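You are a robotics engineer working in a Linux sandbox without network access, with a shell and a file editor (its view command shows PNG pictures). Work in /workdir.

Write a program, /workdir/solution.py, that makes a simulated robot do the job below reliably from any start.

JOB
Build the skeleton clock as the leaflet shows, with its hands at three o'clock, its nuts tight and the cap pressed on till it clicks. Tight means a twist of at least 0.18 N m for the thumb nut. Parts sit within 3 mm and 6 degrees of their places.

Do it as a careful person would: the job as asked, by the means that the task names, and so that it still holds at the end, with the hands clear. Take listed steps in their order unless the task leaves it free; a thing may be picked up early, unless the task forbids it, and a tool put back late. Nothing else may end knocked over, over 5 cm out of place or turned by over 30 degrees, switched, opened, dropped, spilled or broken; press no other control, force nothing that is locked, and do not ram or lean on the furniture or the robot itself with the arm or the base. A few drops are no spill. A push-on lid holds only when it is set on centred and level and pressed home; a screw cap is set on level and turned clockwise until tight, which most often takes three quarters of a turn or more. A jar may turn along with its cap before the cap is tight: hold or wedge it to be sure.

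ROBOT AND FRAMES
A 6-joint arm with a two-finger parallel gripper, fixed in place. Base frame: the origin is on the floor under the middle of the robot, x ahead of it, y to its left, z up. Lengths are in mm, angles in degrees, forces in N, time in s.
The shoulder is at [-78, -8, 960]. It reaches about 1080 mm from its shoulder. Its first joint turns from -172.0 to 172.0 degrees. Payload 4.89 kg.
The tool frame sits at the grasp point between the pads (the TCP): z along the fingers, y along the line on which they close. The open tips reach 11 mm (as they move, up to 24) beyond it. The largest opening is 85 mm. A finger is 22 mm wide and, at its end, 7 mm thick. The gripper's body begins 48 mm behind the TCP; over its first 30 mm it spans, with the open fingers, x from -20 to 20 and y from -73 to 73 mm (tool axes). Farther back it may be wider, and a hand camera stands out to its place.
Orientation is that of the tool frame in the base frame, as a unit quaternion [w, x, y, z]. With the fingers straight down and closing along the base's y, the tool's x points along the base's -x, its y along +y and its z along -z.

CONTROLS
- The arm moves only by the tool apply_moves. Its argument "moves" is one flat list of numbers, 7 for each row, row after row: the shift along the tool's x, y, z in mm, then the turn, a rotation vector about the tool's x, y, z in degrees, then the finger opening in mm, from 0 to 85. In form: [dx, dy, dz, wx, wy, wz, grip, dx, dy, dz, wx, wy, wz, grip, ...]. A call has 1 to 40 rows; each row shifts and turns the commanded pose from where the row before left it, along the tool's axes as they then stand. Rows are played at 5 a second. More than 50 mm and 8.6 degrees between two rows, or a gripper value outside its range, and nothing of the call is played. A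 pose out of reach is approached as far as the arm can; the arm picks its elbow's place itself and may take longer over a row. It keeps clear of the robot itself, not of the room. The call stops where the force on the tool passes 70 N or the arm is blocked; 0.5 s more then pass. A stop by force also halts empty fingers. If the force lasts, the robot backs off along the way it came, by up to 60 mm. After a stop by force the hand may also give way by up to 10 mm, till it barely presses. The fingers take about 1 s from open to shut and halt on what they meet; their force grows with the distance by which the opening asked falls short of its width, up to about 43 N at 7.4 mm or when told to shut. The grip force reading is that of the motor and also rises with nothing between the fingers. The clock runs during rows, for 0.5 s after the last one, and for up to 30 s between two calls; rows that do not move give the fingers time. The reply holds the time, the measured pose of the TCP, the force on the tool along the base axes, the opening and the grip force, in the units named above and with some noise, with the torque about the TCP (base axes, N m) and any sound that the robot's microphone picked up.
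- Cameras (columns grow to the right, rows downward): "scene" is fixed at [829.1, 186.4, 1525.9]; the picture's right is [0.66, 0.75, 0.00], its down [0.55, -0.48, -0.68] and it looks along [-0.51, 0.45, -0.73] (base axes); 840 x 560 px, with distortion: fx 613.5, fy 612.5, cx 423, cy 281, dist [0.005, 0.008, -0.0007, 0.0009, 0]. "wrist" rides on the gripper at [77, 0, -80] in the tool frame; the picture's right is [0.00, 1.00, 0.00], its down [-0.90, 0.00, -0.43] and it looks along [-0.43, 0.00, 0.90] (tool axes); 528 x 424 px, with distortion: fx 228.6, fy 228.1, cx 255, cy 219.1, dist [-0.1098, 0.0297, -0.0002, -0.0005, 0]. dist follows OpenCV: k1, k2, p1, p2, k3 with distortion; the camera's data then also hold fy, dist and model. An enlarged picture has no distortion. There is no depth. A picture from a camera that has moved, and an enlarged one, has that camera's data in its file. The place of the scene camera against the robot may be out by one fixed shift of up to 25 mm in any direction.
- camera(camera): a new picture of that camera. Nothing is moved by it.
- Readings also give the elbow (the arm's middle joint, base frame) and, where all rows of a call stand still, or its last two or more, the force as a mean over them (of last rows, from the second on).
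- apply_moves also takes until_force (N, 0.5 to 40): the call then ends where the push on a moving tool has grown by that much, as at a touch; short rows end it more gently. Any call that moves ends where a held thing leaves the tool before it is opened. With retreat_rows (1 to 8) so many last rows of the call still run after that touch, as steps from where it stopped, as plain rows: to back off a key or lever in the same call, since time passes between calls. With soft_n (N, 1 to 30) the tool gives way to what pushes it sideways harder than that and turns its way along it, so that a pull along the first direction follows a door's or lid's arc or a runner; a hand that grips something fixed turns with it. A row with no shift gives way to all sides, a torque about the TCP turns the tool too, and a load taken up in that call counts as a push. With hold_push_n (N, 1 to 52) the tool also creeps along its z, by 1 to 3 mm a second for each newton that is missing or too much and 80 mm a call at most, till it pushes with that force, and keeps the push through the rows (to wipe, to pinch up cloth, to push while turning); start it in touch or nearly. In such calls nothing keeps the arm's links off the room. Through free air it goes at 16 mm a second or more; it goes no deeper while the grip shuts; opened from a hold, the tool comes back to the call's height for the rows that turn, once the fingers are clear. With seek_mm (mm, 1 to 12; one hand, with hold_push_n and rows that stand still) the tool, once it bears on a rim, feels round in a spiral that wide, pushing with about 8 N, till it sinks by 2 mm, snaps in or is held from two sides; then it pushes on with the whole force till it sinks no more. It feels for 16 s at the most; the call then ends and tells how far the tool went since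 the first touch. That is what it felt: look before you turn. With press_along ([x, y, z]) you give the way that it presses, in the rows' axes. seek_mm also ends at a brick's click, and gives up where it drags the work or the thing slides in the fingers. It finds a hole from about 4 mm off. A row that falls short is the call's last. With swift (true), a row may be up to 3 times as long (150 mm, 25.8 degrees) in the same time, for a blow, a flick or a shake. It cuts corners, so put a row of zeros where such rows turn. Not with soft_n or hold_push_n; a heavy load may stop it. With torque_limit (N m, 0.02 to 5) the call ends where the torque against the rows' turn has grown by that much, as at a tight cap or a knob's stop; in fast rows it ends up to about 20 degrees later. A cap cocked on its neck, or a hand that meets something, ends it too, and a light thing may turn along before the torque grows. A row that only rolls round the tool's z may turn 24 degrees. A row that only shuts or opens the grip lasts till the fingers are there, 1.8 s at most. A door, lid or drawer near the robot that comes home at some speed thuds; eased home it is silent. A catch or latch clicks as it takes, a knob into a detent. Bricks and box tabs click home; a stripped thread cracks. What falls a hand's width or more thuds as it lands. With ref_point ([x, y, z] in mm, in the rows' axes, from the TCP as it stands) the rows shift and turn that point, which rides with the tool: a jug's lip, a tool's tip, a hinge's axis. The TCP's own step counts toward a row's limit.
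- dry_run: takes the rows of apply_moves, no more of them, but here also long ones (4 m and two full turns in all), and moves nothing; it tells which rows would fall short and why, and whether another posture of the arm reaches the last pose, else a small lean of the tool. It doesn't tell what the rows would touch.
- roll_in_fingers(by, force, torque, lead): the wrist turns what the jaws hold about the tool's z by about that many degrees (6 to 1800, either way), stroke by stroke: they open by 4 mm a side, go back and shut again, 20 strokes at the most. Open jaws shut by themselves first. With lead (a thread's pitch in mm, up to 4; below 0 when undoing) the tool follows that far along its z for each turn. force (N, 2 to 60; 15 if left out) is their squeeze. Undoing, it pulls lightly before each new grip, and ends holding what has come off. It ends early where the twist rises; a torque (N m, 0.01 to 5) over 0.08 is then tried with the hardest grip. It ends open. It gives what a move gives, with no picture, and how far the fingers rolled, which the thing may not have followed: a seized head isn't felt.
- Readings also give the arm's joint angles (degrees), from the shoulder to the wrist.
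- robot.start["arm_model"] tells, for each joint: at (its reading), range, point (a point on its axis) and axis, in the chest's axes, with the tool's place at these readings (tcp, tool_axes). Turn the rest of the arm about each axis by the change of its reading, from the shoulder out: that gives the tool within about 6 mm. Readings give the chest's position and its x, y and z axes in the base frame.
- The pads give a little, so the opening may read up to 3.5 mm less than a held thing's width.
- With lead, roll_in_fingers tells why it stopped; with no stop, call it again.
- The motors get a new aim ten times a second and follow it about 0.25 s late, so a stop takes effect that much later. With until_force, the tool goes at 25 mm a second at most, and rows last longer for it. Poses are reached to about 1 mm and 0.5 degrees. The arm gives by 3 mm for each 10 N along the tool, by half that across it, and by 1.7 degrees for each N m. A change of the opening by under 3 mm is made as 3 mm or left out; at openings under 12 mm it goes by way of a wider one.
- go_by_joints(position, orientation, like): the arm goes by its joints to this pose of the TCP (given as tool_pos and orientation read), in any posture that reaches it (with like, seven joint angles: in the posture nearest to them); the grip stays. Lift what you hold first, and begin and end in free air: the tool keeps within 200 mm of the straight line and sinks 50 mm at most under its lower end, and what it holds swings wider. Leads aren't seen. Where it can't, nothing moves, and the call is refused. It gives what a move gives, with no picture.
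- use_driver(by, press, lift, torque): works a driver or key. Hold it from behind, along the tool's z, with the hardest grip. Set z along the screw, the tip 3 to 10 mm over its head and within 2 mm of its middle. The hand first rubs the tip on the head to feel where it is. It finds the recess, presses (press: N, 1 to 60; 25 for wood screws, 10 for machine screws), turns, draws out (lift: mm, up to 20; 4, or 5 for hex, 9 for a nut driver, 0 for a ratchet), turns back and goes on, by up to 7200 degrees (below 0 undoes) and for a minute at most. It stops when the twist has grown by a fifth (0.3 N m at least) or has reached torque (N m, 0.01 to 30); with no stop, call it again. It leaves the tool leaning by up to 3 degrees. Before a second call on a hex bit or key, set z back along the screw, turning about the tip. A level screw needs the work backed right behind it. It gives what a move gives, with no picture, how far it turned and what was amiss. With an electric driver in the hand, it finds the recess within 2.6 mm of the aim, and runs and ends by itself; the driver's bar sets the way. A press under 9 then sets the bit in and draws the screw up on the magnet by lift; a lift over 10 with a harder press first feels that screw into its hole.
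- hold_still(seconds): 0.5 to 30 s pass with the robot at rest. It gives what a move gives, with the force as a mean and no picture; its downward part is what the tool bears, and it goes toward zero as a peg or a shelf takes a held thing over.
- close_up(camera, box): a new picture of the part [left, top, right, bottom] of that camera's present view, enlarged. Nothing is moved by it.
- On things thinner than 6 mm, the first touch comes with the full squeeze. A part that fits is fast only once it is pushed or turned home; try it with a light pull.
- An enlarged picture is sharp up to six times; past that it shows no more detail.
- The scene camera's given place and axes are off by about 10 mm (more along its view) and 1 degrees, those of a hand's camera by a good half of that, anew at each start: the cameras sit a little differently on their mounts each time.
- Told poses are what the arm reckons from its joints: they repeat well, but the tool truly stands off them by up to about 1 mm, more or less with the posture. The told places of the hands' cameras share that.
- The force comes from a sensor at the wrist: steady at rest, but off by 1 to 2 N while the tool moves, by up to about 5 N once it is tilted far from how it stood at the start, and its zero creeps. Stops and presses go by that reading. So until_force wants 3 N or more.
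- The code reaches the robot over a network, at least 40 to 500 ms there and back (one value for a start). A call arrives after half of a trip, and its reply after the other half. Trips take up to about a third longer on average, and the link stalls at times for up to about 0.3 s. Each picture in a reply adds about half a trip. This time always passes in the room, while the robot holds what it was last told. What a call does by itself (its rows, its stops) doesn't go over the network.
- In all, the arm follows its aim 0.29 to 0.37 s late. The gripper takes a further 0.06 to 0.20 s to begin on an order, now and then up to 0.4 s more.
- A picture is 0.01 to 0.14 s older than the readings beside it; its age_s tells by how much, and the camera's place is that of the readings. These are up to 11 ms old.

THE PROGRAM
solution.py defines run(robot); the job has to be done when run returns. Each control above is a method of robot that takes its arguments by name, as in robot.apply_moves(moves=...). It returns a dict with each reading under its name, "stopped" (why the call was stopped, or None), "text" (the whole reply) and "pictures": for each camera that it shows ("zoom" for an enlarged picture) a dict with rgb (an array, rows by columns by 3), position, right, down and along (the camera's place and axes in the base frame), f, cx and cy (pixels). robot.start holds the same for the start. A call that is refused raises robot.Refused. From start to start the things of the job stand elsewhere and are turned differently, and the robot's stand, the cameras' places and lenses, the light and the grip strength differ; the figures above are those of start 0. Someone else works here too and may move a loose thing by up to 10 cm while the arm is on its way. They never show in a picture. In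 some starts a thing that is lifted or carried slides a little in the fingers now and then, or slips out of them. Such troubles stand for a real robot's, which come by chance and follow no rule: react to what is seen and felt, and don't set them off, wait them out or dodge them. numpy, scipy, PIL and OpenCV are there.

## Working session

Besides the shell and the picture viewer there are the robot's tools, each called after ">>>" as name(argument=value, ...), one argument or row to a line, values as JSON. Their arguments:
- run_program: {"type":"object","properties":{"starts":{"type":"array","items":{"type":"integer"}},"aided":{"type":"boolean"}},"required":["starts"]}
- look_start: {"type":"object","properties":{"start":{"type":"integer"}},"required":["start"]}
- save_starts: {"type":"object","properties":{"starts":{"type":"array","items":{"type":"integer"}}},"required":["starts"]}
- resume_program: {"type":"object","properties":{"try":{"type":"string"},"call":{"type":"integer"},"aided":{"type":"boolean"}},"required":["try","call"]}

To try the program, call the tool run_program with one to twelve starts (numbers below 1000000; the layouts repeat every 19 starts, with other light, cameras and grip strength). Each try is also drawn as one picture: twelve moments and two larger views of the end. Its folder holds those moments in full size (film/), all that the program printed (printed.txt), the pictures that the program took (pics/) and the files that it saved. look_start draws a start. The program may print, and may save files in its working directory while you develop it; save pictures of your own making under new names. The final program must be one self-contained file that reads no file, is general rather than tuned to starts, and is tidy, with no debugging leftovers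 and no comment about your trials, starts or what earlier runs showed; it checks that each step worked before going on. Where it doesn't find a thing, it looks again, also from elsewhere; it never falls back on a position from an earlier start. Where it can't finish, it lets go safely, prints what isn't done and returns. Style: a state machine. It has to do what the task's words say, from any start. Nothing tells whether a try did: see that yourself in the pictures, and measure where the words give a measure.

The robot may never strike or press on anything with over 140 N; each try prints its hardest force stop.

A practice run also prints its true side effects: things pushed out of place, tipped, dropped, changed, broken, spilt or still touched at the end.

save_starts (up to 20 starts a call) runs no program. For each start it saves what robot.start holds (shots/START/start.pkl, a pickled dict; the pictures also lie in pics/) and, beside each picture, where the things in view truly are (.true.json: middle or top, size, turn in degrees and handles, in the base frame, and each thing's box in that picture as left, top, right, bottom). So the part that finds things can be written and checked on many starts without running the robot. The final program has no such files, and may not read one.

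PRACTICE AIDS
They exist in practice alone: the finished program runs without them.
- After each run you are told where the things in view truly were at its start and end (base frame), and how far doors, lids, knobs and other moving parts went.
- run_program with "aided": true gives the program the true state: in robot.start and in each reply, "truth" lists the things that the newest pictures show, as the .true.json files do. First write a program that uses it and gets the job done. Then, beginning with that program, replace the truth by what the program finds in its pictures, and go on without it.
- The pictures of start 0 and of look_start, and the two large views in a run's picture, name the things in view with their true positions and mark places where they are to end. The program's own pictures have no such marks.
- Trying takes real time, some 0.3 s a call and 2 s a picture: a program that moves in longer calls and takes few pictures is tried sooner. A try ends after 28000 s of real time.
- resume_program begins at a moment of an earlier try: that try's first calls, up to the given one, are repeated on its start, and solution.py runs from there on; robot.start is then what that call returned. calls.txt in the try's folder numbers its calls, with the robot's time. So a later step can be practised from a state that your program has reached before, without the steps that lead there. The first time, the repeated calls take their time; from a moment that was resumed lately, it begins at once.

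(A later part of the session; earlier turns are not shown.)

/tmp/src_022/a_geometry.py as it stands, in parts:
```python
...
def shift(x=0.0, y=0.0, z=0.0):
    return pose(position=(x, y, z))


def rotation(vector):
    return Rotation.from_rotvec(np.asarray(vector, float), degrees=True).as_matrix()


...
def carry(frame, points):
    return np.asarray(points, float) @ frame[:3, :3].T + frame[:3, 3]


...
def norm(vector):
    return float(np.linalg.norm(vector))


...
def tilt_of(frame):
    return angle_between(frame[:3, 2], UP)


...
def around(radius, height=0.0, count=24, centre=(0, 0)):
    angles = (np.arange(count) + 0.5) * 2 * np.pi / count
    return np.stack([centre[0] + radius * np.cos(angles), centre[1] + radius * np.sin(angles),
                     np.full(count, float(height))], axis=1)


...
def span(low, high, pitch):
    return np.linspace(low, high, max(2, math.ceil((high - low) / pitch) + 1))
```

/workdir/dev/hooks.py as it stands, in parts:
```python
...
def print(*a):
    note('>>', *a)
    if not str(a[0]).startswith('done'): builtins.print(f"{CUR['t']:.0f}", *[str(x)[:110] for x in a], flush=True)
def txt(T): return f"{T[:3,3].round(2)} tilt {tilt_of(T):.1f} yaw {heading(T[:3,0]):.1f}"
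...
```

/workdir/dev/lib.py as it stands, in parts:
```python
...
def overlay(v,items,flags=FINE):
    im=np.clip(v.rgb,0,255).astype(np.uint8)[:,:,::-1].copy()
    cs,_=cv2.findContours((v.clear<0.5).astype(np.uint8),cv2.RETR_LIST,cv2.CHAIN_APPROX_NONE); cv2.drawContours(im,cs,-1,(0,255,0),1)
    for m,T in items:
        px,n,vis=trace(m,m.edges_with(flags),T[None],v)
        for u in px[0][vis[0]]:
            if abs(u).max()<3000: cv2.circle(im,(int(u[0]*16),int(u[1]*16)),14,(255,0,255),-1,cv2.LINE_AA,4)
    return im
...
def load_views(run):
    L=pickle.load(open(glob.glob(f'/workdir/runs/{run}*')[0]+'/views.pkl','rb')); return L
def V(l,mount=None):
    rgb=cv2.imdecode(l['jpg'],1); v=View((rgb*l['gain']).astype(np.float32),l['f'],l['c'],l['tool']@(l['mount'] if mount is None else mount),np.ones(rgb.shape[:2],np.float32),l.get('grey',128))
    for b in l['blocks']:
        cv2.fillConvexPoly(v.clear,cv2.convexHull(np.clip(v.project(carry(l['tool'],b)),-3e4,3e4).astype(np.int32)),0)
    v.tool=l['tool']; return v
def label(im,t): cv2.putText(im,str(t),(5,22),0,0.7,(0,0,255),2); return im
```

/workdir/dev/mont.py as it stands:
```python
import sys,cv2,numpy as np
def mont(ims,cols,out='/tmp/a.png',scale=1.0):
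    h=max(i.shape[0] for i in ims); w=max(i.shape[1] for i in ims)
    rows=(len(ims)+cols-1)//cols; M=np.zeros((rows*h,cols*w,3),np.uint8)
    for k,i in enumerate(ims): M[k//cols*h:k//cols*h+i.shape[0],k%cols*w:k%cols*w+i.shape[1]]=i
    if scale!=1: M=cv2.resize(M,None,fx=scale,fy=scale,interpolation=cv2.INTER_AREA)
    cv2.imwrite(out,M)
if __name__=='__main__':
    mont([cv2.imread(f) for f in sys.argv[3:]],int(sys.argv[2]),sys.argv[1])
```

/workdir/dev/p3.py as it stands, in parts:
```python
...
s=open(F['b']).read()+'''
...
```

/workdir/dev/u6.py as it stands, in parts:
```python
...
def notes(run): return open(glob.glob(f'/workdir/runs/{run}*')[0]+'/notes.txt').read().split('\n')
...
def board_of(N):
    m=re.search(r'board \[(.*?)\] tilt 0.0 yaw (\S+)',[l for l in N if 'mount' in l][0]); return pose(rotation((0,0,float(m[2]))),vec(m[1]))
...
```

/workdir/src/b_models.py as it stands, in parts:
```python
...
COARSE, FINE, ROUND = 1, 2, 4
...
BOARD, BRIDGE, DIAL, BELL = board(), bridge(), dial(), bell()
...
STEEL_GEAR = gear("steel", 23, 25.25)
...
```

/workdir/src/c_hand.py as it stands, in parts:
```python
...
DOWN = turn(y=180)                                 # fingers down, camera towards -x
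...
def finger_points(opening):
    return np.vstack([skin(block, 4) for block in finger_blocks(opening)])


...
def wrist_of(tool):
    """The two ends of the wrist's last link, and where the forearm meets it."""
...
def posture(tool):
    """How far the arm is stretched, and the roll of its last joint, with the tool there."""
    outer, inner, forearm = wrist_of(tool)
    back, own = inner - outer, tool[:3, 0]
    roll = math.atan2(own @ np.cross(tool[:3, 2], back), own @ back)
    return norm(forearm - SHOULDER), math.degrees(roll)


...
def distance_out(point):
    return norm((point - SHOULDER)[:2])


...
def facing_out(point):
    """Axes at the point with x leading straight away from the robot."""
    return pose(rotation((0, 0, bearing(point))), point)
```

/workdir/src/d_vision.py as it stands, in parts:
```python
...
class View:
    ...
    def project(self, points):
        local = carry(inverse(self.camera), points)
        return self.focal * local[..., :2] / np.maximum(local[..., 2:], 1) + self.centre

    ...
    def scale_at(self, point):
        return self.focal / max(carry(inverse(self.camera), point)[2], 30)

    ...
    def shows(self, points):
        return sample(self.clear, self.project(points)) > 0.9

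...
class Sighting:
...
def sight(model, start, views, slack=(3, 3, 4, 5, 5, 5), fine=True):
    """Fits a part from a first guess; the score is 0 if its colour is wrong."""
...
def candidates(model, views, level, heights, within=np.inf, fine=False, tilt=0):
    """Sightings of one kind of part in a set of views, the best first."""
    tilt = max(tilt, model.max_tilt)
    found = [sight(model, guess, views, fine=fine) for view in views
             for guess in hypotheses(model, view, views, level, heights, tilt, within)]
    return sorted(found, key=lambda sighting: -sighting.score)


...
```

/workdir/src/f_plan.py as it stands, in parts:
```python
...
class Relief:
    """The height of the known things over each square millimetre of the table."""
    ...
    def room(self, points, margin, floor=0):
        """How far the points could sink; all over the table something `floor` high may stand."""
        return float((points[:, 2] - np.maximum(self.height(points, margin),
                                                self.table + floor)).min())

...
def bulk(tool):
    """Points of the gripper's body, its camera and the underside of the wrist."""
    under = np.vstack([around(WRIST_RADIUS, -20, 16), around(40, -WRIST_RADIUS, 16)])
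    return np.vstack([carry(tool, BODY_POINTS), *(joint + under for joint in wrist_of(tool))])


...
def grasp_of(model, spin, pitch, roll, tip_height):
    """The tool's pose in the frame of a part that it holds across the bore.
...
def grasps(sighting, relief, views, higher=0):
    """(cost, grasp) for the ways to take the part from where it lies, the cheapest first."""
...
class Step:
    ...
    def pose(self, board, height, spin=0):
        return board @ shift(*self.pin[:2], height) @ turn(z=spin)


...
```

>>> run_program(
  starts=[0,1,7,41,44,49],
)

```text
start 0: the program ran to its end; ended at 876 s after 404 calls; force stops 0; side effects: none; picture: runs/023_start0/film.png
truly, at the start (base frame, mm): clock backboard middle [372.0, 747.0, 790.0], turned -5.0 degrees; copper gear middle [179.0, 698.0, 748.0], turned 32.0 degrees; steel gear middle [150.0, 780.0, 765.0], turned -133.0 degrees; brass gear middle [168.0, 870.0, 755.0], turned -65.0 degrees; steel bridge middle [618.0, 791.0, 755.0], turned -24.0 degrees; clock dial middle [594.0, 505.0, 752.0], turned 168.0 degrees; hour hand middle [275.0, 554.0, 745.0], turned 110.0 degrees; minute hand middle [173.0, 570.0, 745.0], turned 179.0 degrees; clock bell middle [45.0, 670.0, 750.0], turned -22.0 degrees; thumb nut middle [496.0, 573.0, 747.0], turned -10.0 degrees; thumb nut middle [620.0, 530.0, 748.0], turned -24.0 degrees; thumb nut middle [613.0, 645.0, 747.0], turned -91.0 degrees; brass cap middle [118.0, 708.0, 747.0], turned 170.0 degrees
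truly, at the end (base frame, mm): clock backboard middle [372.0, 747.0, 790.0], turned -5.0 degrees; copper gear middle [352.0, 679.0, 767.0], turned -18.0 degrees; steel gear middle [202.0, 742.0, 765.0], turned -166.0 degrees; brass gear middle [168.0, 870.0, 755.0], turned -65.0 degrees; steel bridge middle [618.0, 791.0, 755.0], turned -24.0 degrees; clock dial middle [594.0, 505.0, 752.0], turned 168.0 degrees; hour hand middle [275.0, 554.0, 745.0], turned 110.0 degrees; minute hand middle [173.0, 570.0, 745.0], turned 179.0 degrees; clock bell middle [45.0, 670.0, 750.0], turned -22.0 degrees; thumb nut middle [496.0, 573.0, 747.0], turned -10.0 degrees; thumb nut middle [620.0, 530.0, 748.0], turned -24.0 degrees; thumb nut middle [613.0, 645.0, 747.0], turned -91.0 degrees; brass cap middle [118.0, 708.0, 747.0], turned 170.0 degrees; leaflet middle [303.0, 1039.0, 873.0], turned 5.0 degrees; peg board middle [117.0, 780.0, 752.0], turned 0.0 degrees
206 ALIGN: test drop of the steel gear at [-144.   15.   80.]
290 SEARCH_CLOCK: the steel gear is not seen
372 SEARCH_CLOCK: the steel gear is not seen
456 SEARCH_CLOCK: the steel gear is not seen
537 SEARCH_CLOCK: the steel gear is not seen
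619 SEARCH_CLOCK: the steel gear is not seen
702 SEARCH_CLOCK: the steel gear is not seen
789 SEARCH_CLOCK: the steel gear is not seen
873 SEARCH_CLOCK: the steel gear is not seen
873 not done: steel gear, brass gear, bridge, dial, left thumb nut, right thumb nut, bell, bell's thumb nut, hour hand at th
end 876 s, real 772 s, cpu 163, 409 MB, steps 1

start 1: the program ran to its end; ended at 2174 s after 1005 calls; force stops 0; side effects: none; picture: runs/023_start1/film.png
truly, at the start (base frame, mm): clock backboard middle [740.0, 366.0, 790.0], turned -37.0 degrees; copper gear middle [571.0, 472.0, 748.0], turned 47.0 degrees; steel gear middle [670.0, 532.0, 765.0], turned -128.0 degrees; brass gear middle [638.0, 640.0, 756.0], turned 79.0 degrees; steel bridge middle [877.0, 153.0, 755.0], turned -41.0 degrees; clock dial middle [993.0, 245.0, 757.0], turned -123.0 degrees; hour hand middle [538.0, 394.0, 745.0], turned -95.0 degrees; minute hand middle [503.0, 327.0, 745.0], turned -32.0 degrees; clock bell middle [374.0, 559.0, 750.0], turned -67.0 degrees; thumb nut middle [657.0, 169.0, 747.0], turned 65.0 degrees; thumb nut middle [769.0, 164.0, 747.0], turned 117.0 degrees; thumb nut middle [848.0, 104.0, 747.0], turned 146.0 degrees; brass cap middle [470.0, 539.0, 747.0], turned 78.0 degrees
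truly, at the end (base frame, mm): clock backboard middle [740.0, 366.0, 790.0], turned -37.0 degrees; copper gear middle [687.0, 319.0, 767.0], turned 35.0 degrees; steel gear middle [720.0, 311.0, 770.0], turned -70.0 degrees; brass gear middle [725.0, 347.0, 774.0], turned 107.0 degrees; steel bridge middle [725.0, 346.0, 794.0], turned -37.0 degrees; clock dial middle [725.0, 347.0, 804.0], turned -37.0 degrees; hour hand middle [609.0, 393.0, 745.0], turned -55.0 degrees; minute hand middle [503.0, 327.0, 745.0], turned -32.0 degrees; clock bell middle [790.0, 433.0, 781.0], turned -91.0 degrees; thumb nut middle [791.0, 297.0, 807.0], turned 110.0 degrees; thumb nut middle [790.0, 433.0, 799.0], turned -84.0 degrees; thumb nut middle [659.0, 397.0, 807.0], turned -148.0 degrees; brass cap middle [470.0, 539.0, 747.0], turned 78.0 degrees; peg board middle [585.0, 622.0, 752.0], turned -53.0 degrees; leaflet middle [907.0, 625.0, 873.0], turned -50.0 degrees
149 ALIGN: test drop of the copper gear at [-119.  -16.   80.]
396 ALIGN: test drop of the bridge at [105. -28. 109.]
538 ALIGN: test drop of the dial at [ 58.  19. 112.]
682 ALIGN: test drop of the thumb nut at [163. -90.  55.]
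949 ALIGN: test drop of the thumb nut at [ 93. -20.  80.]
1337 ALIGN: test drop of the thumb nut at [44. 30. 84.]
1593 ALIGN: test drop of the hour hand at [-47. -21. 109.]
1663 CHOOSE_GRASP: the hour hand cannot be taken where it lies
1735 CHOOSE_GRASP: the hour hand cannot be taken where it lies
1808 CHOOSE_GRASP: the hour hand cannot be taken where it lies
1881 CHOOSE_GRASP: the hour hand cannot be taken where it lies
1953 CHOOSE_GRASP: the hour hand cannot be taken where it lies
2026 CHOOSE_GRASP: the hour hand cannot be taken where it lies
2098 CHOOSE_GRASP: the hour hand cannot be taken where it lies
2171 CHOOSE_GRASP: the hour hand cannot be taken where it lies
2171 not done: hour hand at three, minute hand at twelve, cap
end 2174 s, real 2019 s, cpu 267, 476 MB, steps 9

start 7: the program ran to its end; ended at 1776 s after 875 calls; force stops 0; side effects: none; picture: runs/023_start7/film.png
truly, at the start (base frame, mm): clock backboard middle [360.0, 737.0, 790.0], turned -7.0 degrees; copper gear middle [145.0, 600.0, 748.0], turned -110.0 degrees; steel gear middle [62.0, 546.0, 751.0], turned -31.0 degrees; brass gear middle [136.0, 797.0, 769.0], turned -82.0 degrees; steel bridge middle [591.0, 608.0, 755.0], turned -17.0 degrees; clock dial middle [599.0, 744.0, 758.0], turned 71.0 degrees; hour hand middle [148.0, 679.0, 745.0], turned -25.0 degrees; minute hand middle [60.0, 681.0, 745.0], turned 162.0 degrees; clock bell middle [-139.0, 732.0, 750.0], turned 124.0 degrees; thumb nut middle [386.0, 561.0, 747.0], turned 170.0 degrees; thumb nut middle [562.0, 518.0, 747.0], turned -66.0 degrees; thumb nut middle [722.0, 627.0, 747.0], turned -176.0 degrees; brass cap middle [34.0, 565.0, 747.0], turned 154.0 degrees
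truly, at the end (base frame, mm): clock backboard middle [360.0, 736.0, 790.0], turned -7.0 degrees; copper gear middle [338.0, 669.0, 767.0], turned -163.0 degrees; steel gear middle [372.0, 679.0, 770.0], turned 1.0 degrees; brass gear middle [357.0, 712.0, 774.0], turned -128.0 degrees; steel bridge middle [357.0, 712.0, 794.0], turned -7.0 degrees; clock dial middle [357.0, 713.0, 804.0], turned -7.0 degrees; hour hand middle [372.0, 710.0, 816.0], turned -98.0 degrees; minute hand middle [360.0, 737.0, 826.0], turned -6.0 degrees; clock bell middle [370.0, 820.0, 781.0], turned 93.0 degrees; thumb nut middle [370.0, 820.0, 799.0], turned -36.0 degrees; thumb nut middle [275.0, 723.0, 807.0], turned -4.0 degrees; thumb nut middle [440.0, 702.0, 807.0], turned -125.0 degrees; brass cap middle [357.0, 712.0, 839.0], turned 122.0 degrees; leaflet middle [426.0, 1043.0, 873.0], turned 3.0 degrees; dial rest middle [614.0, 684.0, 746.0], turned -17.0 degrees; peg board middle [83.0, 810.0, 752.0], turned 10.0 degrees
181 ALIGN: test drop of the steel gear at [-212. -167.   55.]
265 ALIGN: the steel gear slipped out of the fingers
402 ALIGN: test drop of the brass gear at [-102.   25.   94.]
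539 ALIGN: test drop of the bridge at [196. -59.  80.]
724 ALIGN: test drop of the thumb nut at [-50. -37.  80.]
1295 ALIGN: test drop of the thumb nut at [-17.  68.  93.]
1561 ALIGN: test drop of the hour hand at [-170.  -59.   69.]
end 1776 s, real 1812 s, cpu 183, 419 MB, steps 12

start 41: the program ran to its end; ended at 1946 s after 1058 calls; force stops 0; side effects: none; picture: runs/023_start41/film.png
truly, at the start (base frame, mm): clock backboard middle [353.0, 671.0, 790.0], turned 1.0 degrees; copper gear middle [48.0, 560.0, 748.0], turned -27.0 degrees; steel gear middle [188.0, 870.0, 751.0], turned -175.0 degrees; brass gear middle [-18.0, 698.0, 755.0], turned -63.0 degrees; steel bridge middle [670.0, 658.0, 755.0], turned 13.0 degrees; clock dial middle [665.0, 848.0, 758.0], turned -30.0 degrees; hour hand middle [168.0, 677.0, 745.0], turned 49.0 degrees; minute hand middle [176.0, 518.0, 745.0], turned -72.0 degrees; clock bell middle [73.0, 889.0, 750.0], turned 41.0 degrees; thumb nut middle [496.0, 645.0, 747.0], turned -40.0 degrees; thumb nut middle [652.0, 581.0, 747.0], turned 57.0 degrees; thumb nut middle [565.0, 544.0, 747.0], turned 76.0 degrees; brass cap middle [65.0, 718.0, 747.0], turned 19.0 degrees
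truly, at the end (base frame, mm): clock backboard middle [353.0, 671.0, 790.0], turned 1.0 degrees; copper gear middle [341.0, 600.0, 767.0], turned -82.0 degrees; steel gear middle [372.0, 616.0, 770.0], turned 156.0 degrees; brass gear middle [354.0, 647.0, 774.0], turned -71.0 degrees; steel bridge middle [353.0, 647.0, 794.0], turned 1.0 degrees; clock dial middle [354.0, 647.0, 804.0], turned 1.0 degrees; hour hand middle [168.0, 677.0, 745.0], turned 49.0 degrees; minute hand middle [176.0, 518.0, 745.0], turned -72.0 degrees; clock bell middle [352.0, 755.0, 781.0], turned 27.0 degrees; thumb nut middle [271.0, 646.0, 807.0], turned 90.0 degrees; thumb nut middle [322.0, 621.0, 769.0], turned 121.0 degrees; thumb nut middle [437.0, 648.0, 807.0], turned 130.0 degrees; brass cap middle [65.0, 718.0, 747.0], turned 19.0 degrees; peg board middle [67.0, 780.0, 752.0], turned 0.0 degrees; leaflet middle [302.0, 1062.0, 873.0], turned -1.0 degrees
143 ALIGN: test drop of the copper gear at [-175.  -66.   55.]
216 GRASP: the copper gear is no longer where it lay
446 ALIGN: test drop of the bridge at [158.   4.  94.]
553 CHOOSE_GRASP: the dial cannot be taken where it lies
726 ALIGN: test drop of the thumb nut at [ -2. -15. 109.]
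1030 ALIGN: test drop of the thumb nut at [83. -0. 80.]
1307 ALIGN: test drop of the bell at [-213.  217.   56.]
1410 SEARCH_CLOCK: the thumb nut is not seen
1474 SEARCH_CLOCK: the thumb nut is not seen
1541 SEARCH_CLOCK: the thumb nut is not seen
1607 SEARCH_CLOCK: the thumb nut is not seen
1673 SEARCH_CLOCK: the thumb nut is not seen
1741 SEARCH_CLOCK: the thumb nut is not seen
1809 SEARCH_CLOCK: the thumb nut is not seen
1875 SEARCH_CLOCK: the thumb nut is not seen
1942 SEARCH_CLOCK: the thumb nut is not seen
1942 not done: bell's thumb nut, hour hand at three, minute hand at twelve, cap
end 1946 s, real 1882 s, cpu 233, 430 MB, steps 8

start 44: the program ran to its end; ended at 1840 s after 874 calls; force stops 0; side effects: none; picture: runs/023_start44/film.png
truly, at the start (base frame, mm): clock backboard middle [847.0, 324.0, 790.0], turned -127.0 degrees; copper gear middle [488.0, 323.0, 748.0], turned 177.0 degrees; steel gear middle [556.0, 270.0, 751.0], turned -54.0 degrees; brass gear middle [493.0, 482.0, 755.0], turned 22.0 degrees; steel bridge middle [927.0, 33.0, 755.0], turned -42.0 degrees; clock dial middle [1072.0, 88.0, 757.0], turned -30.0 degrees; hour hand middle [652.0, 293.0, 745.0], turned -7.0 degrees; minute hand middle [439.0, 420.0, 745.0], turned 10.0 degrees; clock bell middle [707.0, 566.0, 750.0], turned 28.0 degrees; thumb nut middle [778.0, 93.0, 747.0], turned 40.0 degrees; thumb nut middle [818.0, -47.0, 747.0], turned -123.0 degrees; thumb nut middle [783.0, 157.0, 747.0], turned 13.0 degrees; brass cap middle [443.0, 530.0, 747.0], turned -95.0 degrees
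truly, at the end (base frame, mm): clock backboard middle [847.0, 323.0, 790.0], turned -127.0 degrees; copper gear middle [800.0, 376.0, 767.0], turned 156.0 degrees; steel gear middle [792.0, 342.0, 770.0], turned -92.0 degrees; brass gear middle [828.0, 338.0, 774.0], turned -15.0 degrees; steel bridge middle [827.0, 338.0, 794.0], turned 53.0 degrees; clock dial middle [828.0, 338.0, 804.0], turned -127.0 degrees; hour hand middle [818.0, 326.0, 816.0], turned 143.0 degrees; minute hand middle [847.0, 324.0, 826.0], turned -127.0 degrees; clock bell middle [914.0, 272.0, 781.0], turned -43.0 degrees; thumb nut middle [878.0, 404.0, 807.0], turned 101.0 degrees; thumb nut middle [778.0, 272.0, 807.0], turned -28.0 degrees; thumb nut middle [914.0, 273.0, 799.0], turned -1.0 degrees; brass cap middle [828.0, 338.0, 839.0], turned -91.0 degrees; leaflet middle [996.0, 512.0, 873.0], turned -45.0 degrees; dial rest middle [985.0, 88.0, 746.0], turned -44.0 degrees; peg board middle [558.0, 516.0, 752.0], turned -46.0 degrees
144 ALIGN: test drop of the copper gear at [-14. -46. 109.]
224 ALIGN: test drop of the brass gear at [ -0.  -0. 109.]
258 ALIGN: test drop of the bridge at [ 32.  47. 109.]
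326 CHOOSE_GRASP: the bridge cannot be taken where it lies
470 ALIGN: test drop of the dial at [ 76. 228.  63.]
823 ALIGN: test drop of the thumb nut at [247. 158.  55.]
1043 GRASP: the bell is no longer where it lay
1128 ALIGN: test drop of the bell at [-40.  35. 109.]
1265 ALIGN: test drop of the thumb nut at [ -0. 108.  72.]
1578 ALIGN: test drop of the hour hand at [ 67. -47.  81.]
end 1840 s, real 1843 s, cpu 175, 460 MB, steps 12

start 49: the program ran to its end; ended at 2088 s after 985 calls; force stops 0; side effects: none; picture: runs/023_start49/film.png
truly, at the start (base frame, mm): clock backboard middle [779.0, 385.0, 790.0], turned -53.0 degrees; copper gear middle [503.0, 385.0, 748.0], turned 127.0 degrees; steel gear middle [617.0, 698.0, 751.0], turned -18.0 degrees; brass gear middle [372.0, 481.0, 755.0], turned 65.0 degrees; steel bridge middle [899.0, 95.0, 755.0], turned -45.0 degrees; clock dial middle [990.0, 222.0, 758.0], turned -101.0 degrees; hour hand middle [604.0, 442.0, 745.0], turned 136.0 degrees; minute hand middle [522.0, 451.0, 745.0], turned -52.0 degrees; clock bell middle [454.0, 708.0, 750.0], turned 31.0 degrees; thumb nut middle [721.0, 191.0, 747.0], turned -14.0 degrees; thumb nut middle [804.0, 44.0, 747.0], turned 97.0 degrees; thumb nut middle [923.0, -67.0, 747.0], turned -67.0 degrees; brass cap middle [496.0, 486.0, 747.0], turned -77.0 degrees
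truly, at the end (base frame, mm): clock backboard middle [779.0, 385.0, 790.0], turned -53.0 degrees; copper gear middle [714.0, 354.0, 767.0], turned 67.0 degrees; steel gear middle [745.0, 337.0, 770.0], turned 8.0 degrees; brass gear middle [760.0, 371.0, 774.0], turned 55.0 degrees; steel bridge middle [759.0, 371.0, 794.0], turned -53.0 degrees; clock dial middle [759.0, 371.0, 804.0], turned -53.0 degrees; hour hand middle [726.0, 375.0, 784.0], turned 44.0 degrees; minute hand middle [522.0, 451.0, 745.0], turned -52.0 degrees; clock bell middle [846.0, 435.0, 781.0], turned 124.0 degrees; thumb nut middle [846.0, 436.0, 799.0], turned 10.0 degrees; thumb nut middle [809.0, 304.0, 807.0], turned -167.0 degrees; thumb nut middle [710.0, 437.0, 807.0], turned 10.0 degrees; brass cap middle [496.0, 486.0, 747.0], turned -77.0 degrees; leaflet middle [982.0, 575.0, 873.0], turned -43.0 degrees; peg board middle [599.0, 575.0, 752.0], turned -45.0 degrees
198 ALIGN: test drop of the steel gear at [-122.   12.   80.]
448 ALIGN: test drop of the dial at [  0.   0. 109.]
592 ALIGN: test drop of the thumb nut at [143. -97.  55.]
1032 ALIGN: test drop of the bell at [-120.   68.   64.]
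1162 ALIGN: test drop of the thumb nut at [ 79. -52.  84.]
1421 GRASP: the hour hand is no longer where it lay
1520 ALIGN: test drop of the hour hand at [ -0.   0. 109.]
1596 SEARCH_CLOCK: the hour hand is not seen
1677 SEARCH_CLOCK: the hour hand is not seen
1757 SEARCH_CLOCK: the hour hand is not seen
1837 SEARCH_CLOCK: the hour hand is not seen
1918 SEARCH_CLOCK: the hour hand is not seen
2001 SEARCH_CLOCK: the hour hand is not seen
2082 SEARCH_CLOCK: the hour hand is not seen
2082 not done: hour hand at three, minute hand at twelve, cap
end 2087 s, real 1976 s, cpu 258, 433 MB, steps 9
```

```bash
cd /workdir/dev && cat > w3.py <<'E'
from lib import *
ims=[]
for run in sys.argv[1:]:
    L=load_views(run.replace('/','_start'))
    for i,l in enumerate(L):
        if 'drop' in l: ims.append(label(overlay(V(l),[]),f"{run[4:]}:{i} {l['drop'][0]}"))
mont(ims,5,scale=0.6)
E
python3 w3.py 023/0 023/1 023/41 023/49
```

```text
(no output)
```

View /tmp/a.png

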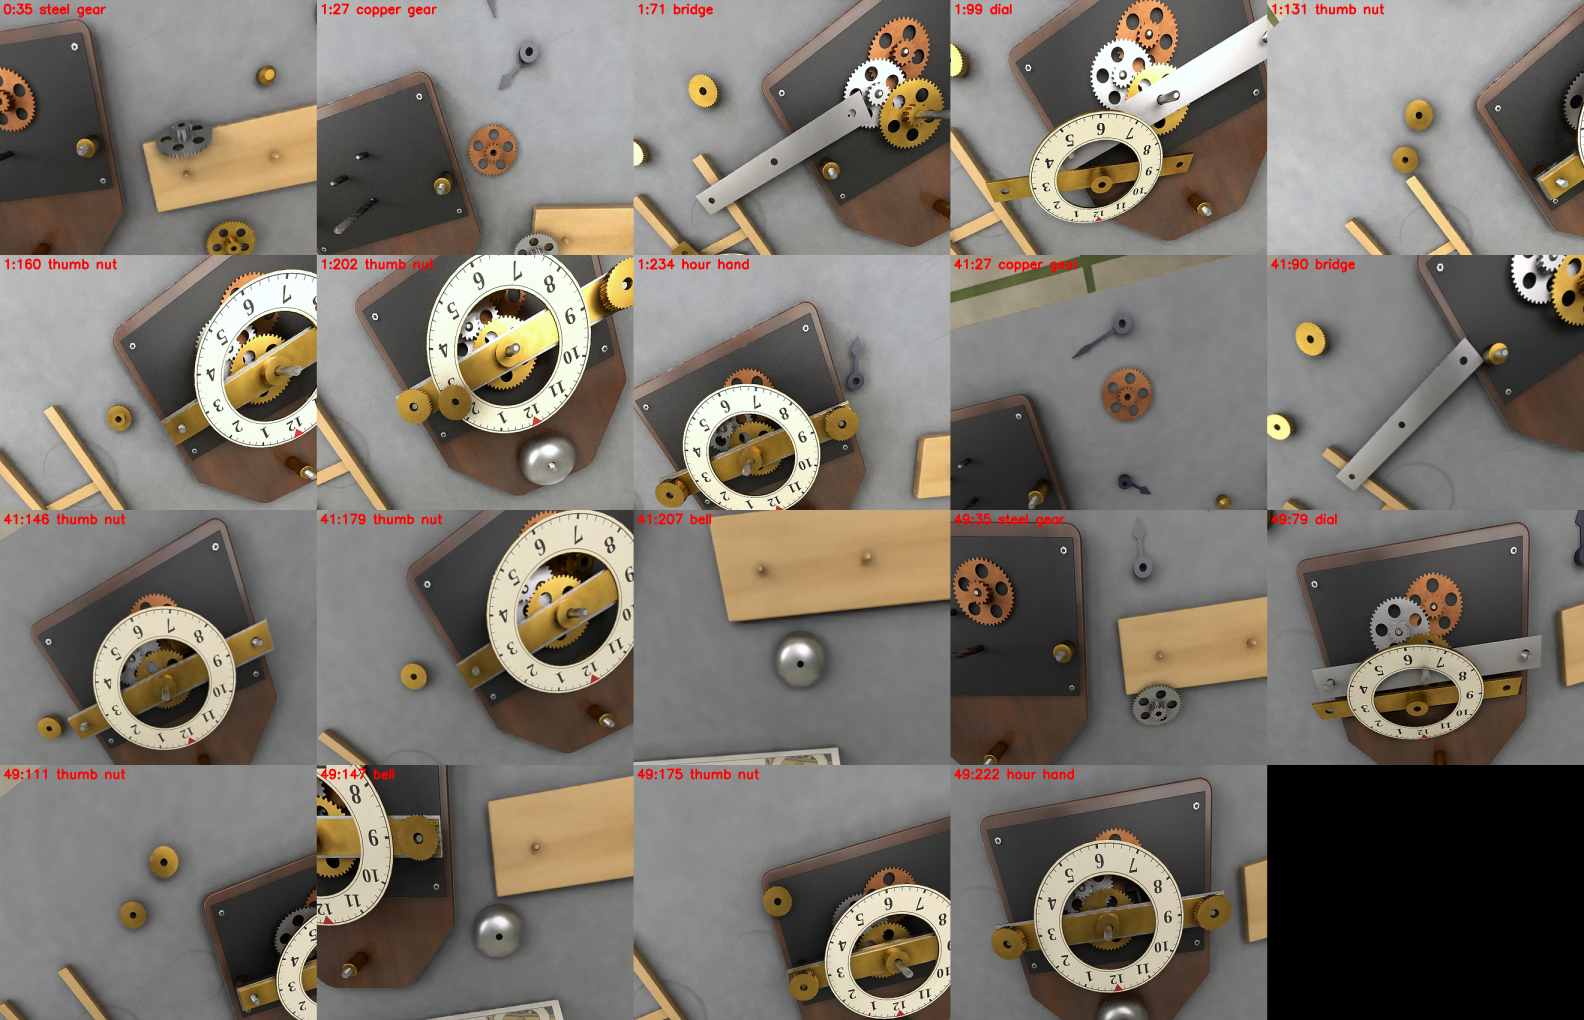

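```bash
cd /workdir/dev && grep -n -A14 "test drop of the steel" ../runs/023_start0/notes.txt | cut -c1-150 | head -5; sed -n '/test drop of the steel/,$p' ../runs/023_start0/notes.txt | grep -v "   z " | cut -c1-140 | sed -n 3,32p; echo; sed -n '/test drop of the hour/,$p' ../runs/023_start1/notes.txt | grep -v "   z " | cut -c1-140 | sed -n 1,22p
```

```text
51:  206.0 align    >> ALIGN: test drop of the steel gear at [-144.   15.   80.]
52-  206.0 recover  -- steel gear pic 36
53-  206.0 verify   -- steel gear pic 36
54-  212.6 verify     board n 4 moved [ 0.11 -0.14  0.  ] -0.00 miss 0.06 max 0.17
55-  212.6 verify     on pin None
  206.0 verify   -- steel gear pic 36
  212.6 verify     board n 4 moved [ 0.11 -0.14  0.  ] -0.00 miss 0.06 max 0.17
  212.6 verify     on pin None
  212.6 survey   -- steel gear pic 39
  260.1 survey      thumb nut [496.17 573.24 738.33] tilt 1.5 yaw 0.0 0.83
  260.1 survey      thumb nut [612.94 644.57 738.68] tilt 1.6 yaw 0.0 0.81
  260.1 survey      dial [594.23 506.41 744.34] tilt 14.6 yaw 168.3 0.77
  260.1 survey      bridge [617.26 790.72 751.04] tilt 1.7 yaw 155.8 0.75
  260.1 survey      minute hand [172.4  593.89 739.6 ] tilt 0.2 yaw 179.0 0.73
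  260.1 survey      brass gear [167.49 868.99 739.45] tilt 1.5 yaw 43.1 0.72
  260.1 survey      hour hand [288.43 558.6  738.84] tilt 2.5 yaw 110.4 0.72
  260.1 survey      cap [117.18 707.92 740.01] tilt 1.2 yaw -0.0 0.62
  260.1 survey      bell [ 44.17 669.8  739.7 ] tilt 1.9 yaw 0.0 0.62
  260.1 locate   -- steel gear pic 52
  260.1 search_c -- steel gear pic 52
  289.7 search_c >> SEARCH_CLOCK: the steel gear is not seen
  289.7 recover  -- steel gear pic 56
  289.7 verify   -- steel gear pic 56
  296.4 verify     board n 4 moved [0.04 0.08 0.  ] -0.01 miss 0.06 max 0.09
  296.4 verify     on pin None
  296.4 survey   -- steel gear pic 59
  344.8 survey      thumb nut [613.18 644.63 738.49] tilt 2.1 yaw -0.0 0.83
  344.8 survey      thumb nut [495.63 573.06 739.22] tilt 0.4 yaw 0.0 0.79
  344.8 survey      brass gear [167.64 869.53 739.23] tilt 1.0 yaw 43.2 0.76
  344.8 survey      dial [594.   506.38 744.38] tilt 14.3 yaw 168.3 0.75
  344.8 survey      bridge [617.35 790.83 750.7 ] tilt 2.0 yaw 155.8 0.75
  344.8 survey      hour hand [288.89 558.59 739.38] tilt 2.2 yaw 110.3 0.75
  344.8 survey      bell [ 44.34 669.96 739.43] tilt 0.9 yaw -0.0 0.72
  344.8 survey      minute hand [172.9  594.19 739.15] tilt 1.5 yaw 179.2 0.70
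  344.8 survey      cap [117.68 708.29 739.53] tilt 1.0 yaw 0.0 0.61

 1592.9 align    >> ALIGN: test drop of the hour hand at [-47. -21. 109.]
 1592.9 recover  -- hour hand at three pic 235
 1592.9 verify   -- hour hand at three pic 235
 1598.1 verify     board n 4 moved [0.68 0.61 0.  ] -0.00 miss 0.05 max 0.11
 1598.1 verify     on pin None
 1598.1 survey   -- hour hand at three pic 238
 1641.1 survey      minute hand [489.83 307.01 739.57] tilt 0.5 yaw -32.1 0.79
 1641.1 survey      cap [469.72 538.33 739.83] tilt 0.6 yaw 0.0 0.69
 1641.1 survey      hour hand [180] [620.77 401.57 740.  ] tilt 0.6 yaw 124.5 0.66
 1641.1 locate   -- hour hand at three pic 251
 1662.8 choose_g -- hour hand at three pic 253
 1662.8 choose_g >> CHOOSE_GRASP: the hour hand cannot be taken where it lies
 1662.8 recover  -- hour hand at three pic 253
 1662.8 verify   -- hour hand at three pic 253
 1670.2 verify     board n 4 moved [-0.79 -0.89  0.  ] 0.01 miss 0.19 max 0.26
 1670.2 verify     on pin None
 1670.2 survey   -- hour hand at three pic 256
 1714.3 survey      minute hand [489.66 306.75 739.87] tilt 1.3 yaw -32.0 0.80
 1714.3 survey      cap [469.59 538.5  739.7 ] tilt 0.2 yaw 0.0 0.72
 1714.3 survey      hour hand [180] [620.76 401.62 739.85] tilt 0.5 yaw 124.5 0.66
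 1714.3 locate   -- hour hand at three pic 269
 1735.3 choose_g -- hour hand at three pic 271
```

```bash
cd /workdir/runs && for f in 0[12]*/notes.txt; do grep -B3 "slipped out" $f | grep -v "^--" | cut -c1-170 | sed "s|^|${f:0:11} |" | grep -E "slipped|  z |-- " | tail -12; done | head -70
```

```text
019_start26   783.1 align       z 116.3 F [-0.5  0.9  0.1] Tz 0.01 w 0.0 part [ 2.11  3.96 85.32] tilt 0.2 yaw 82.7 stopped in row 10: the held thing left the tool; the commanded pos
019_start26   783.1 align    >> ALIGN: the thumb nut slipped out of the fingers
019_start26  1392.0 align       z 241.0 F [-1.9  0.5 -0.9] Tz 0.0 w 0.0 part [ 81.98 110.59 212.99] tilt 13.3 yaw 12.3 stopped in row 5: the held thing left the tool; the commanded p
019_start26  1392.0 align    >> ALIGN: the thumb nut slipped out of the fingers
021_start42   592.5 align    -- right thumb nut pic 77
021_start42   594.1 align       z 84.6 F [-0.5 -0.3 -0.2] Tz 0.01 w 0.0 part [64.29 82.19 56.1 ] tilt 0.2 yaw 146.5 stopped in row 4: the held thing left the tool; the commanded pose
021_start42   594.1 align    >> ALIGN: the thumb nut slipped out of the fingers
022_start43   930.1 align    -- bell's thumb nut pic 97
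022_start43   932.0 align       z 83.6 F [-0.4  0.1  0.8] Tz 0.01 w 0.0 part [-263.34   91.27   54.9 ] tilt 0.6 yaw -123.3 stopped in row 5: the held thing left the tool; the command
022_start43   932.0 align    >> ALIGN: the thumb nut slipped out of the fingers
022_start43  1004.4 align    -- bell's thumb nut pic 108
022_start43  1008.6 align    >> ALIGN: the thumb nut slipped out of the fingers
022_start45   852.4 align    -- bell's thumb nut pic 123
022_start45   854.1 align       z 85.1 F [-0.6 -0.3 -0.1] Tz 0.01 w 0.0 part [ 323.45 -126.97   55.02] tilt 0.3 yaw 17.1 stopped in row 4: the held thing left the tool; the commanded
022_start45   854.1 align    >> ALIGN: the thumb nut slipped out of the fingers
022_start47   244.3 align    -- brass gear pic 43
022_start47   246.6 align       z 99.3 F [-0.9  0.7  0.4] Tz -0.01 w 0.0 part [-351.44   51.35   55.1 ] tilt 0.2 yaw 29.2 stopped in row 7: the held thing left the tool; the commande
022_start47   246.6 align    >> ALIGN: the brass gear slipped out of the fingers
022_start52   412.6 align       z 199.0 F [ 0.3 -0.3  1.2] Tz 0.01 w 0.0 part [ 24.76 -31.07 167.35] tilt 18.4 yaw -35.9 stopped in row 11: the held thing left the tool; the commande
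022_start52   412.6 align    >> ALIGN: the dial slipped out of the fingers
022_start52  1469.2 align    -- cap pic 197
022_start52  1472.9 align       z 107.7 F [-1.3 -0.6 -0.6] Tz 0.0 w 0.0 part [112.58  29.79  81.6 ] tilt 0.4 yaw -148.7 stopped in row 14: the held thing left the tool; the commanded
022_start52  1472.9 align    >> ALIGN: the cap slipped out of the fingers
022_start54   423.9 align    -- left thumb nut pic 67
022_start54   426.8 align       z 108.8 F [ 0.2 -0.6  0.3] Tz -0.02 w 0.0 part [229.41 -15.06  79.9 ] tilt 0.2 yaw 85.0 stopped in row 9: the held thing left the tool; the commanded 
022_start54   426.8 align    >> ALIGN: the thumb nut slipped out of the fingers
022_start54  1444.0 align    -- minute hand at twelve pic 151
022_start54  1446.2 align       z 110.0 F [-0.3  0.   0.4] Tz -0.01 w 0.0 part [-152.92  -71.34   82.6 ] tilt 0.4 yaw -60.3 stopped in row 5: the held thing left the tool; the comman
022_start54  1446.2 align    >> ALIGN: the minute hand slipped out of the fingers
023_start7/   261.4 align    -- steel gear pic 55
023_start7/   264.7 align       z 94.1 F [ 0.1 -1.3 -2. ] Tz 0.02 w 0.0 part [-143.68  -83.25   56.8 ] tilt 0.2 yaw 30.6 stopped in row 13: the held thing left the tool; the commande
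023_start7/   264.7 align    >> ALIGN: the steel gear slipped out of the fingers
```

```bash
cd /workdir/dev && sed -n '/done: bridge/,/done: dial/p' ../runs/023_start41/notes.txt | grep -v "   z " | grep -v "survey      [^d]" | cut -c1-200 | head -30; echo;  sed -n '/test drop of the bridge/,/done: bridge/p' ../runs/023_start44/notes.txt | grep -v "   z " | grep -v "survey      [^b]" | cut -c1-200 | head -30; grep -h "choose_g    dial" ../runs/02[123]*/notes.txt | cut -c18-130
```

```text
  546.2 verify   >> done: bridge
  546.2 locate   -- dial pic 115
  553.3 choose_g -- dial pic 117
  553.3 choose_g >> CHOOSE_GRASP: the dial cannot be taken where it lies
  553.3 recover  -- dial pic 117
  553.3 verify   -- dial pic 117
  560.4 verify     board n 4 moved [-0.09 -0.08  0.  ] 0.01 miss 0.08 max 0.16
  560.4 verify     on pin None
  560.4 survey   -- dial pic 120
  601.1 survey      dial [664.46 845.19 751.38] tilt 8.8 yaw -30.3 0.75
  601.1 locate   -- dial pic 133
  619.7 choose_g -- dial pic 135
  619.7 choose_g    dial [664.67 846.34 750.58] tilt 8.8 yaw -30.4 0.83 lean 50 posture [806. 138.] spot None
  619.7 grasp    -- dial pic 135
  637.2 grasp      target [664.68 846.24 750.65] tilt 8.8 yaw -30.3
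  637.2 align    -- dial pic 136
  660.5 align      board n 6 moved [ 0.31 -0.32  0.  ] -0.04 miss 0.09 max 0.22
  674.2 align      in hand pic 139 d [0.7  0.23 0.83] rot [ 4.14  0.25 -4.22] score 0.65
  677.6 insert   -- dial pic 140
  683.3 release  -- dial pic 140
  685.3 verify   -- dial pic 140
  694.8 verify     board n 4 moved [-0.15  0.33  0.  ] 0.04 miss 0.07 max 0.15
  694.8 verify     on pin [ 0.67 -0.09 56.59] tilt 0.2 yaw 0.3 0.66
  694.8 verify   >> done: dial

  258.5 align    >> ALIGN: test drop of the bridge at [ 32.  47. 109.]
  258.5 recover  -- bridge pic 50
  258.5 verify   -- bridge pic 50
  263.3 verify     board n 3 moved [0.05 0.14 0.  ] -0.02 miss 0.04 max 0.05
  263.3 verify     on pin None
  263.3 survey   -- bridge pic 53
  305.5 survey      bridge [851.26 267.18 758.75] tilt 1.6 yaw 28.9 0.81
  305.5 survey      bell [706.77 565.62 740.11] tilt 1.5 yaw 0.0 0.69
  305.5 survey      bell [986.88 125.18 759.97] tilt 13.9 yaw -1.1 0.48
  305.5 locate   -- bridge pic 66
  325.7 choose_g -- bridge pic 68
  325.7 choose_g >> CHOOSE_GRASP: the bridge cannot be taken where it lies
  325.7 recover  -- bridge pic 68
  325.7 verify   -- bridge pic 68
  332.6 verify     board n 3 moved [-0.23 -0.1   0.  ] 0.02 miss 0.08 max 0.10
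  332.6 verify     on pin None
  332.6 survey   -- bridge pic 71
  376.2 survey      bridge [851.33 267.1  758.5 ] tilt 1.6 yaw -151.1 0.79
  376.2 survey      bell [706.3  565.53 738.  ] tilt 5.4 yaw 0.1 0.63
  376.2 locate   -- bridge pic 84
  394.4 choose_g -- bridge pic 86
  394.4 choose_g    bridge [851.54 266.94 759.08] tilt 1.5 yaw -151.1 0.84 lean 0 posture [732. -20.] spot None
  394.4 grasp    -- bridge pic 86
  409.4 grasp      target [851.52 267.   758.87] tilt 1.8 yaw -151.1
  409.4 align    -- bridge pic 87
  413.1 align      board n 3 moved [-0.    0.01  0.  ] -0.01 miss 0.04 max 0.09
  413.1 align      in hand pic 88 d [ 0.22 -0.13  0.  ] rot [-0.01  0.11  0.01] score 0.75
  416.8 insert   -- bridge pic 89
  423.5 release  -- bridge pic 89
  425.7 verify   -- bridge pic 89
   dial [664.72 846.21 750.61] tilt 8.9 yaw -30.4 0.83 lean 50 posture [807. 138.] spot None
   dial [1017.09  171.61  747.4 ] tilt 4.8 yaw 152.5 0.85 lean 20 posture [803.   6.] spot None
   dial [1071.25   87.82  749.42] tilt 5.8 yaw -29.9 0.84 lean 38 posture [793. 149.] spot None
   dial [597.27 744.17 750.91] tilt 13.1 yaw 70.7 0.84 lean 8 posture [795. -16.] spot None
   dial [1008.89   84.47  748.39] tilt 10.6 yaw -96.1 0.87 lean 20 posture [802.  -3.] spot None
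   dial [989.14 222.53 750.33] tilt 6.2 yaw -101.1 0.83 lean 20 posture [784.  11.] spot None
   dial [1006.89  332.5   750.59] tilt 14.0 yaw -44.5 0.83 lean 50 posture [801. 127.] spot None
   dial [685.12 582.15 739.96] tilt 0.0 yaw -2.6 0.80 lean 0 posture [745. -23.] spot None
   dial [1063.47  107.66  750.79] tilt 0.2 yaw -111.1 0.84 lean 38 posture [791. 133.] spot None
   dial [906.96 336.4  747.8 ] tilt 11.3 yaw 116.1 0.86 lean 20 posture [770.   6.] spot None
   dial [1008.99  221.7   749.16] tilt 0.1 yaw -126.5 0.85 lean 20 posture [786. -13.] spot None
   dial [975.52 207.8  751.12] tilt 0.2 yaw -131.5 0.84 lean 8 posture [795.   4.] spot None
   dial [993.51 243.58 749.31] tilt 11.8 yaw -123.5 0.84 lean 8 posture [796. -26.] spot None
   dial [802.27 324.16 786.58] tilt 31.9 yaw -60.9 0.78 lean 20 posture [765. -38.] spot None
   dial [664.67 846.34 750.58] tilt 8.8 yaw -30.4 0.83 lean 50 posture [806. 138.] spot None
   dial [1071.22   87.91  749.58] tilt 5.9 yaw -29.8 0.84 lean 38 posture [793. 149.] spot None
   dial [984.91 129.61 750.02] tilt 9.5 yaw 18.2 0.86 lean 14 posture [799. -32.] spot None
   dial [989.39 222.5  750.38] tilt 6.1 yaw -100.9 0.78 lean 20 posture [784.  11.] spot None
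   dial [788.61 376.49 784.7 ] tilt 29.9 yaw -54.0 0.81 lean 20 posture [772. -10.] spot None
   dial [597.18 744.21 751.21] tilt 13.0 yaw 70.8 0.83 lean 8 posture [795. -16.] spot None
```

```bash
cd /workdir/dev && cat > w4.py <<'E'
from u6 import *
L=load_views('023_start0'); at=np.array([202,742,765.]); ims=[]
for i in [*range(39,56),*range(59,72)]:
    v=V(L[i])
    if v.shows(at+around(30)).mean()>0.9:
        u=v.project(at).round().astype(int); r=int(45*v.scale_at(at))
        c=candidates(STEEL_GEAR,[v],shift(z=740),span(0,21,3)); c=[s for s in c if norm(s.top-at)<50]
        c2=candidates(STEEL_GEAR,[v],shift(202,742,740),span(0,21,3),within=40,tilt=64)
        print(i,[(round(s.score,2),txt(s.pose)) for s in c[:1]],[(round(s.score,2),txt(s.pose)) for s in c2[:1]])
        im=cv2.copyMakeBorder(overlay(v,[(s.model,s.pose) for s in c2[:1]],COARSE),r,r,r,r,0)[u[1]:u[1]+2*r,u[0]:u[0]+2*r]
        ims.append(label(cv2.resize(im,(300,300)),i))
mont(ims,5)
E
python3 w4.py
```

```text
44 [(np.float64(0.28), '[210.26 745.42 746.82] tilt 41.5 yaw 32.0')] [(np.float64(0.62), '[199.27 751.08 763.4 ] tilt 65.5 yaw 14.7')]
45 [(np.float64(0.39), '[199.64 733.77 763.52] tilt 32.5 yaw 43.8')] [(np.float64(0.63), '[200.51 752.62 757.77] tilt 65.8 yaw 13.9')]
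49 [(np.float64(0.17), '[206.68 737.52 752.24] tilt 15.4 yaw 0.4')] [(np.float64(0.27), '[201.5  750.8  754.07] tilt 40.5 yaw 30.4')]
52 [] [(np.float64(0.65), '[201.23 752.02 759.96] tilt 65.4 yaw 13.4')]
53 [] [(np.float64(0.62), '[199.44 752.59 755.55] tilt 65.3 yaw 14.2')]
62 [(np.float64(0.35), '[203.05 736.84 765.6 ] tilt 42.5 yaw 14.6')] [(np.float64(0.61), '[202.57 753.82 757.31] tilt 65.3 yaw 14.2')]
64 [(np.float64(0.29), '[199.98 743.16 765.04] tilt 46.1 yaw 25.7')] [(np.float64(0.63), '[201.38 752.47 758.16] tilt 65.4 yaw 14.2')]
70 [] [(np.float64(0.29), '[203.08 739.73 770.22] tilt 55.9 yaw 30.6')]
```

View /tmp/a.png

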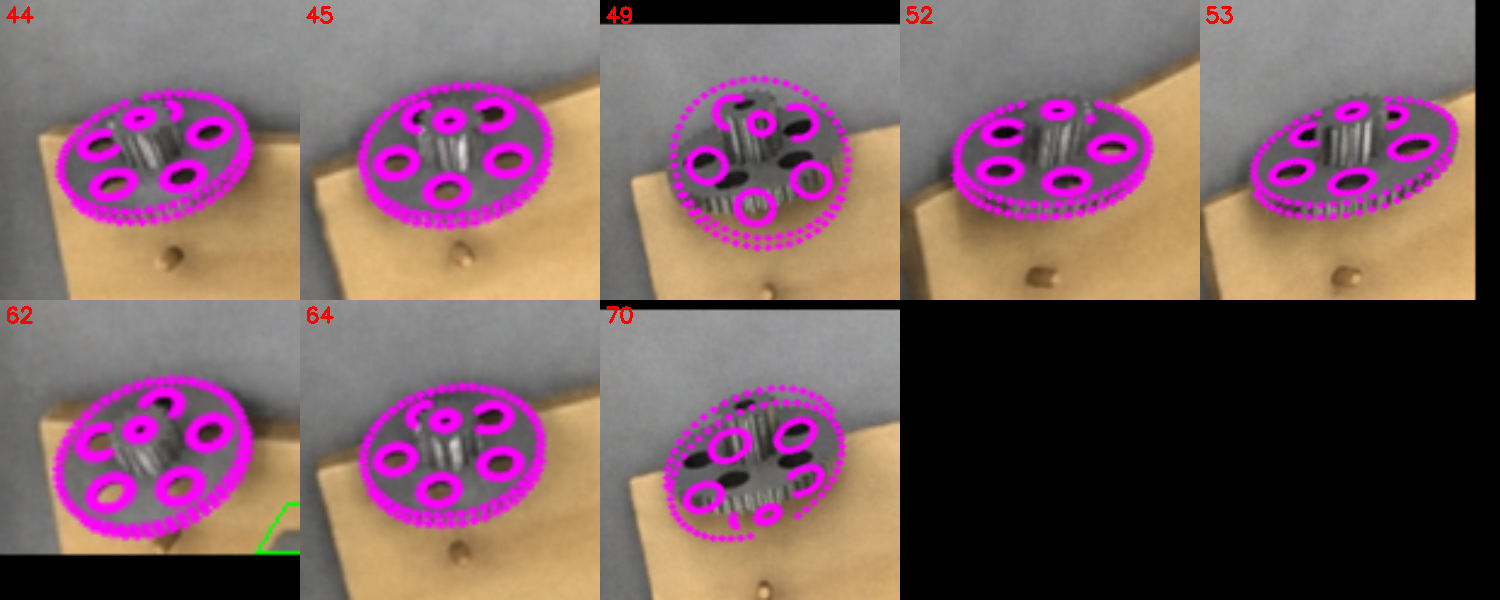

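```bash
cd /workdir/dev && cat > w5.py <<'E'
from u6 import *
run='023_start41'; L=load_views(run); B=board_of(notes(run))
vs=[V(L[i]) for i in (115,116)]
s=sight(DIAL,pose(rotation((0,0,-30.4)),(664.7,846.3,750.6)),vs,slack=(3,3,4,12,12,5))
s=candidates(DIAL,vs,shift(664.7,846.3,740),span(0,21,3),within=40,fine=True)[0]
print(txt(s.pose),s.score,distance_out(s.top),'axis in facing frame',(facing_out(s.top)[:3,:3].T@s.pose[:3,2]))
relief=Relief(B[2,3],Sighting(BOARD,B).tops)
for pitch in (20,26,32,38,44,50,56,62,-26,-32,-38,-44,-50,-56,-62):
    rows=[]
    for spin in range(0,360,4):
        g=grasp_of(DIAL,spin,pitch,0,4); t=s.pose@g; st,ro=posture(t)
        over=distance_out(wrist_of(t)[0])-distance_out(t[:3,3])
        rows.append((st,spin,ro,over,tilt_of(t@DOWN),relief.room(carry(t,finger_points(33)),2),relief.room(bulk(t),5,14)))
    ok=[r for r in rows if r[0]<=811]
    print(pitch,'least %.0f'%min(rows)[0],'n reach',len(ok),'n roll ok',sum(abs(r[2])<=169 for r in ok),[np.round(r).astype(int).tolist() for r in sorted(ok)[:1]+sorted([r for r in ok if abs(r[2])<=169],key=lambda r:-r[6])[:1]])
print([(round(c,1),round(tilt_of(g@DOWN))) for c,g in grasps(s,relief,vs)])
E
python3 w5.py
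```

```text
[664.82 846.62 750.31] tilt 8.7 yaw -30.4 0.8294918258468826 1041.8415859977422 axis in facing frame [0.1  0.11 0.99]
20 least 876 n reach 0 n roll ok 0 []
26 least 853 n reach 0 n roll ok 0 []
32 least 831 n reach 0 n roll ok 0 []
38 least 811 n reach 0 n roll ok 0 []
44 least 795 n reach 12 n roll ok 12 [[795, 88, -12, -150, 38, 12, 11], [808, 112, -35, -130, 36, 14, 16]]
50 least 781 n reach 16 n roll ok 16 [[781, 92, -16, -168, 44, 12, -1], [807, 120, -42, -131, 42, 14, 5]]
56 least 772 n reach 18 n roll ok 18 [[772, 92, -15, -185, 50, 12, -13], [805, 124, -45, -134, 47, 14, -7]]
62 least 767 n reach 19 n roll ok 19 [[767, 92, -15, -200, 56, 12, -26], [809, 128, -47, -133, 53, 14, -20]]
-26 least 853 n reach 0 n roll ok 0 []
-32 least 831 n reach 0 n roll ok 0 []
-38 least 811 n reach 0 n roll ok 0 []
-44 least 795 n reach 12 n roll ok 7 [[795, 268, 168, -150, 38, 12, 28], [808, 292, 145, -130, 36, 14, 33]]
-50 least 781 n reach 16 n roll ok 9 [[781, 272, 164, -168, 44, 12, 19], [807, 300, 138, -131, 42, 14, 24]]
-56 least 772 n reach 18 n roll ok 11 [[772, 272, 165, -185, 50, 12, 9], [805, 304, 135, -134, 47, 14, 14]]
-62 least 767 n reach 19 n roll ok 11 [[767, 272, 165, -200, 56, 12, -1], [809, 308, 133, -133, 53, 14, 4]]
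[(np.float64(25.4), 50), (np.float64(26.0), 44), (np.float64(27.4), 50), (np.float64(27.6), 44), (np.float64(29.4), 50), (np.float64(34.2), 44), (np.float64(34.3), 44), (np.float64(34.9), 44), (np.float64(36.1), 50), (np.float64(36.5), 44), (np.float64(39.9), 50)]
```

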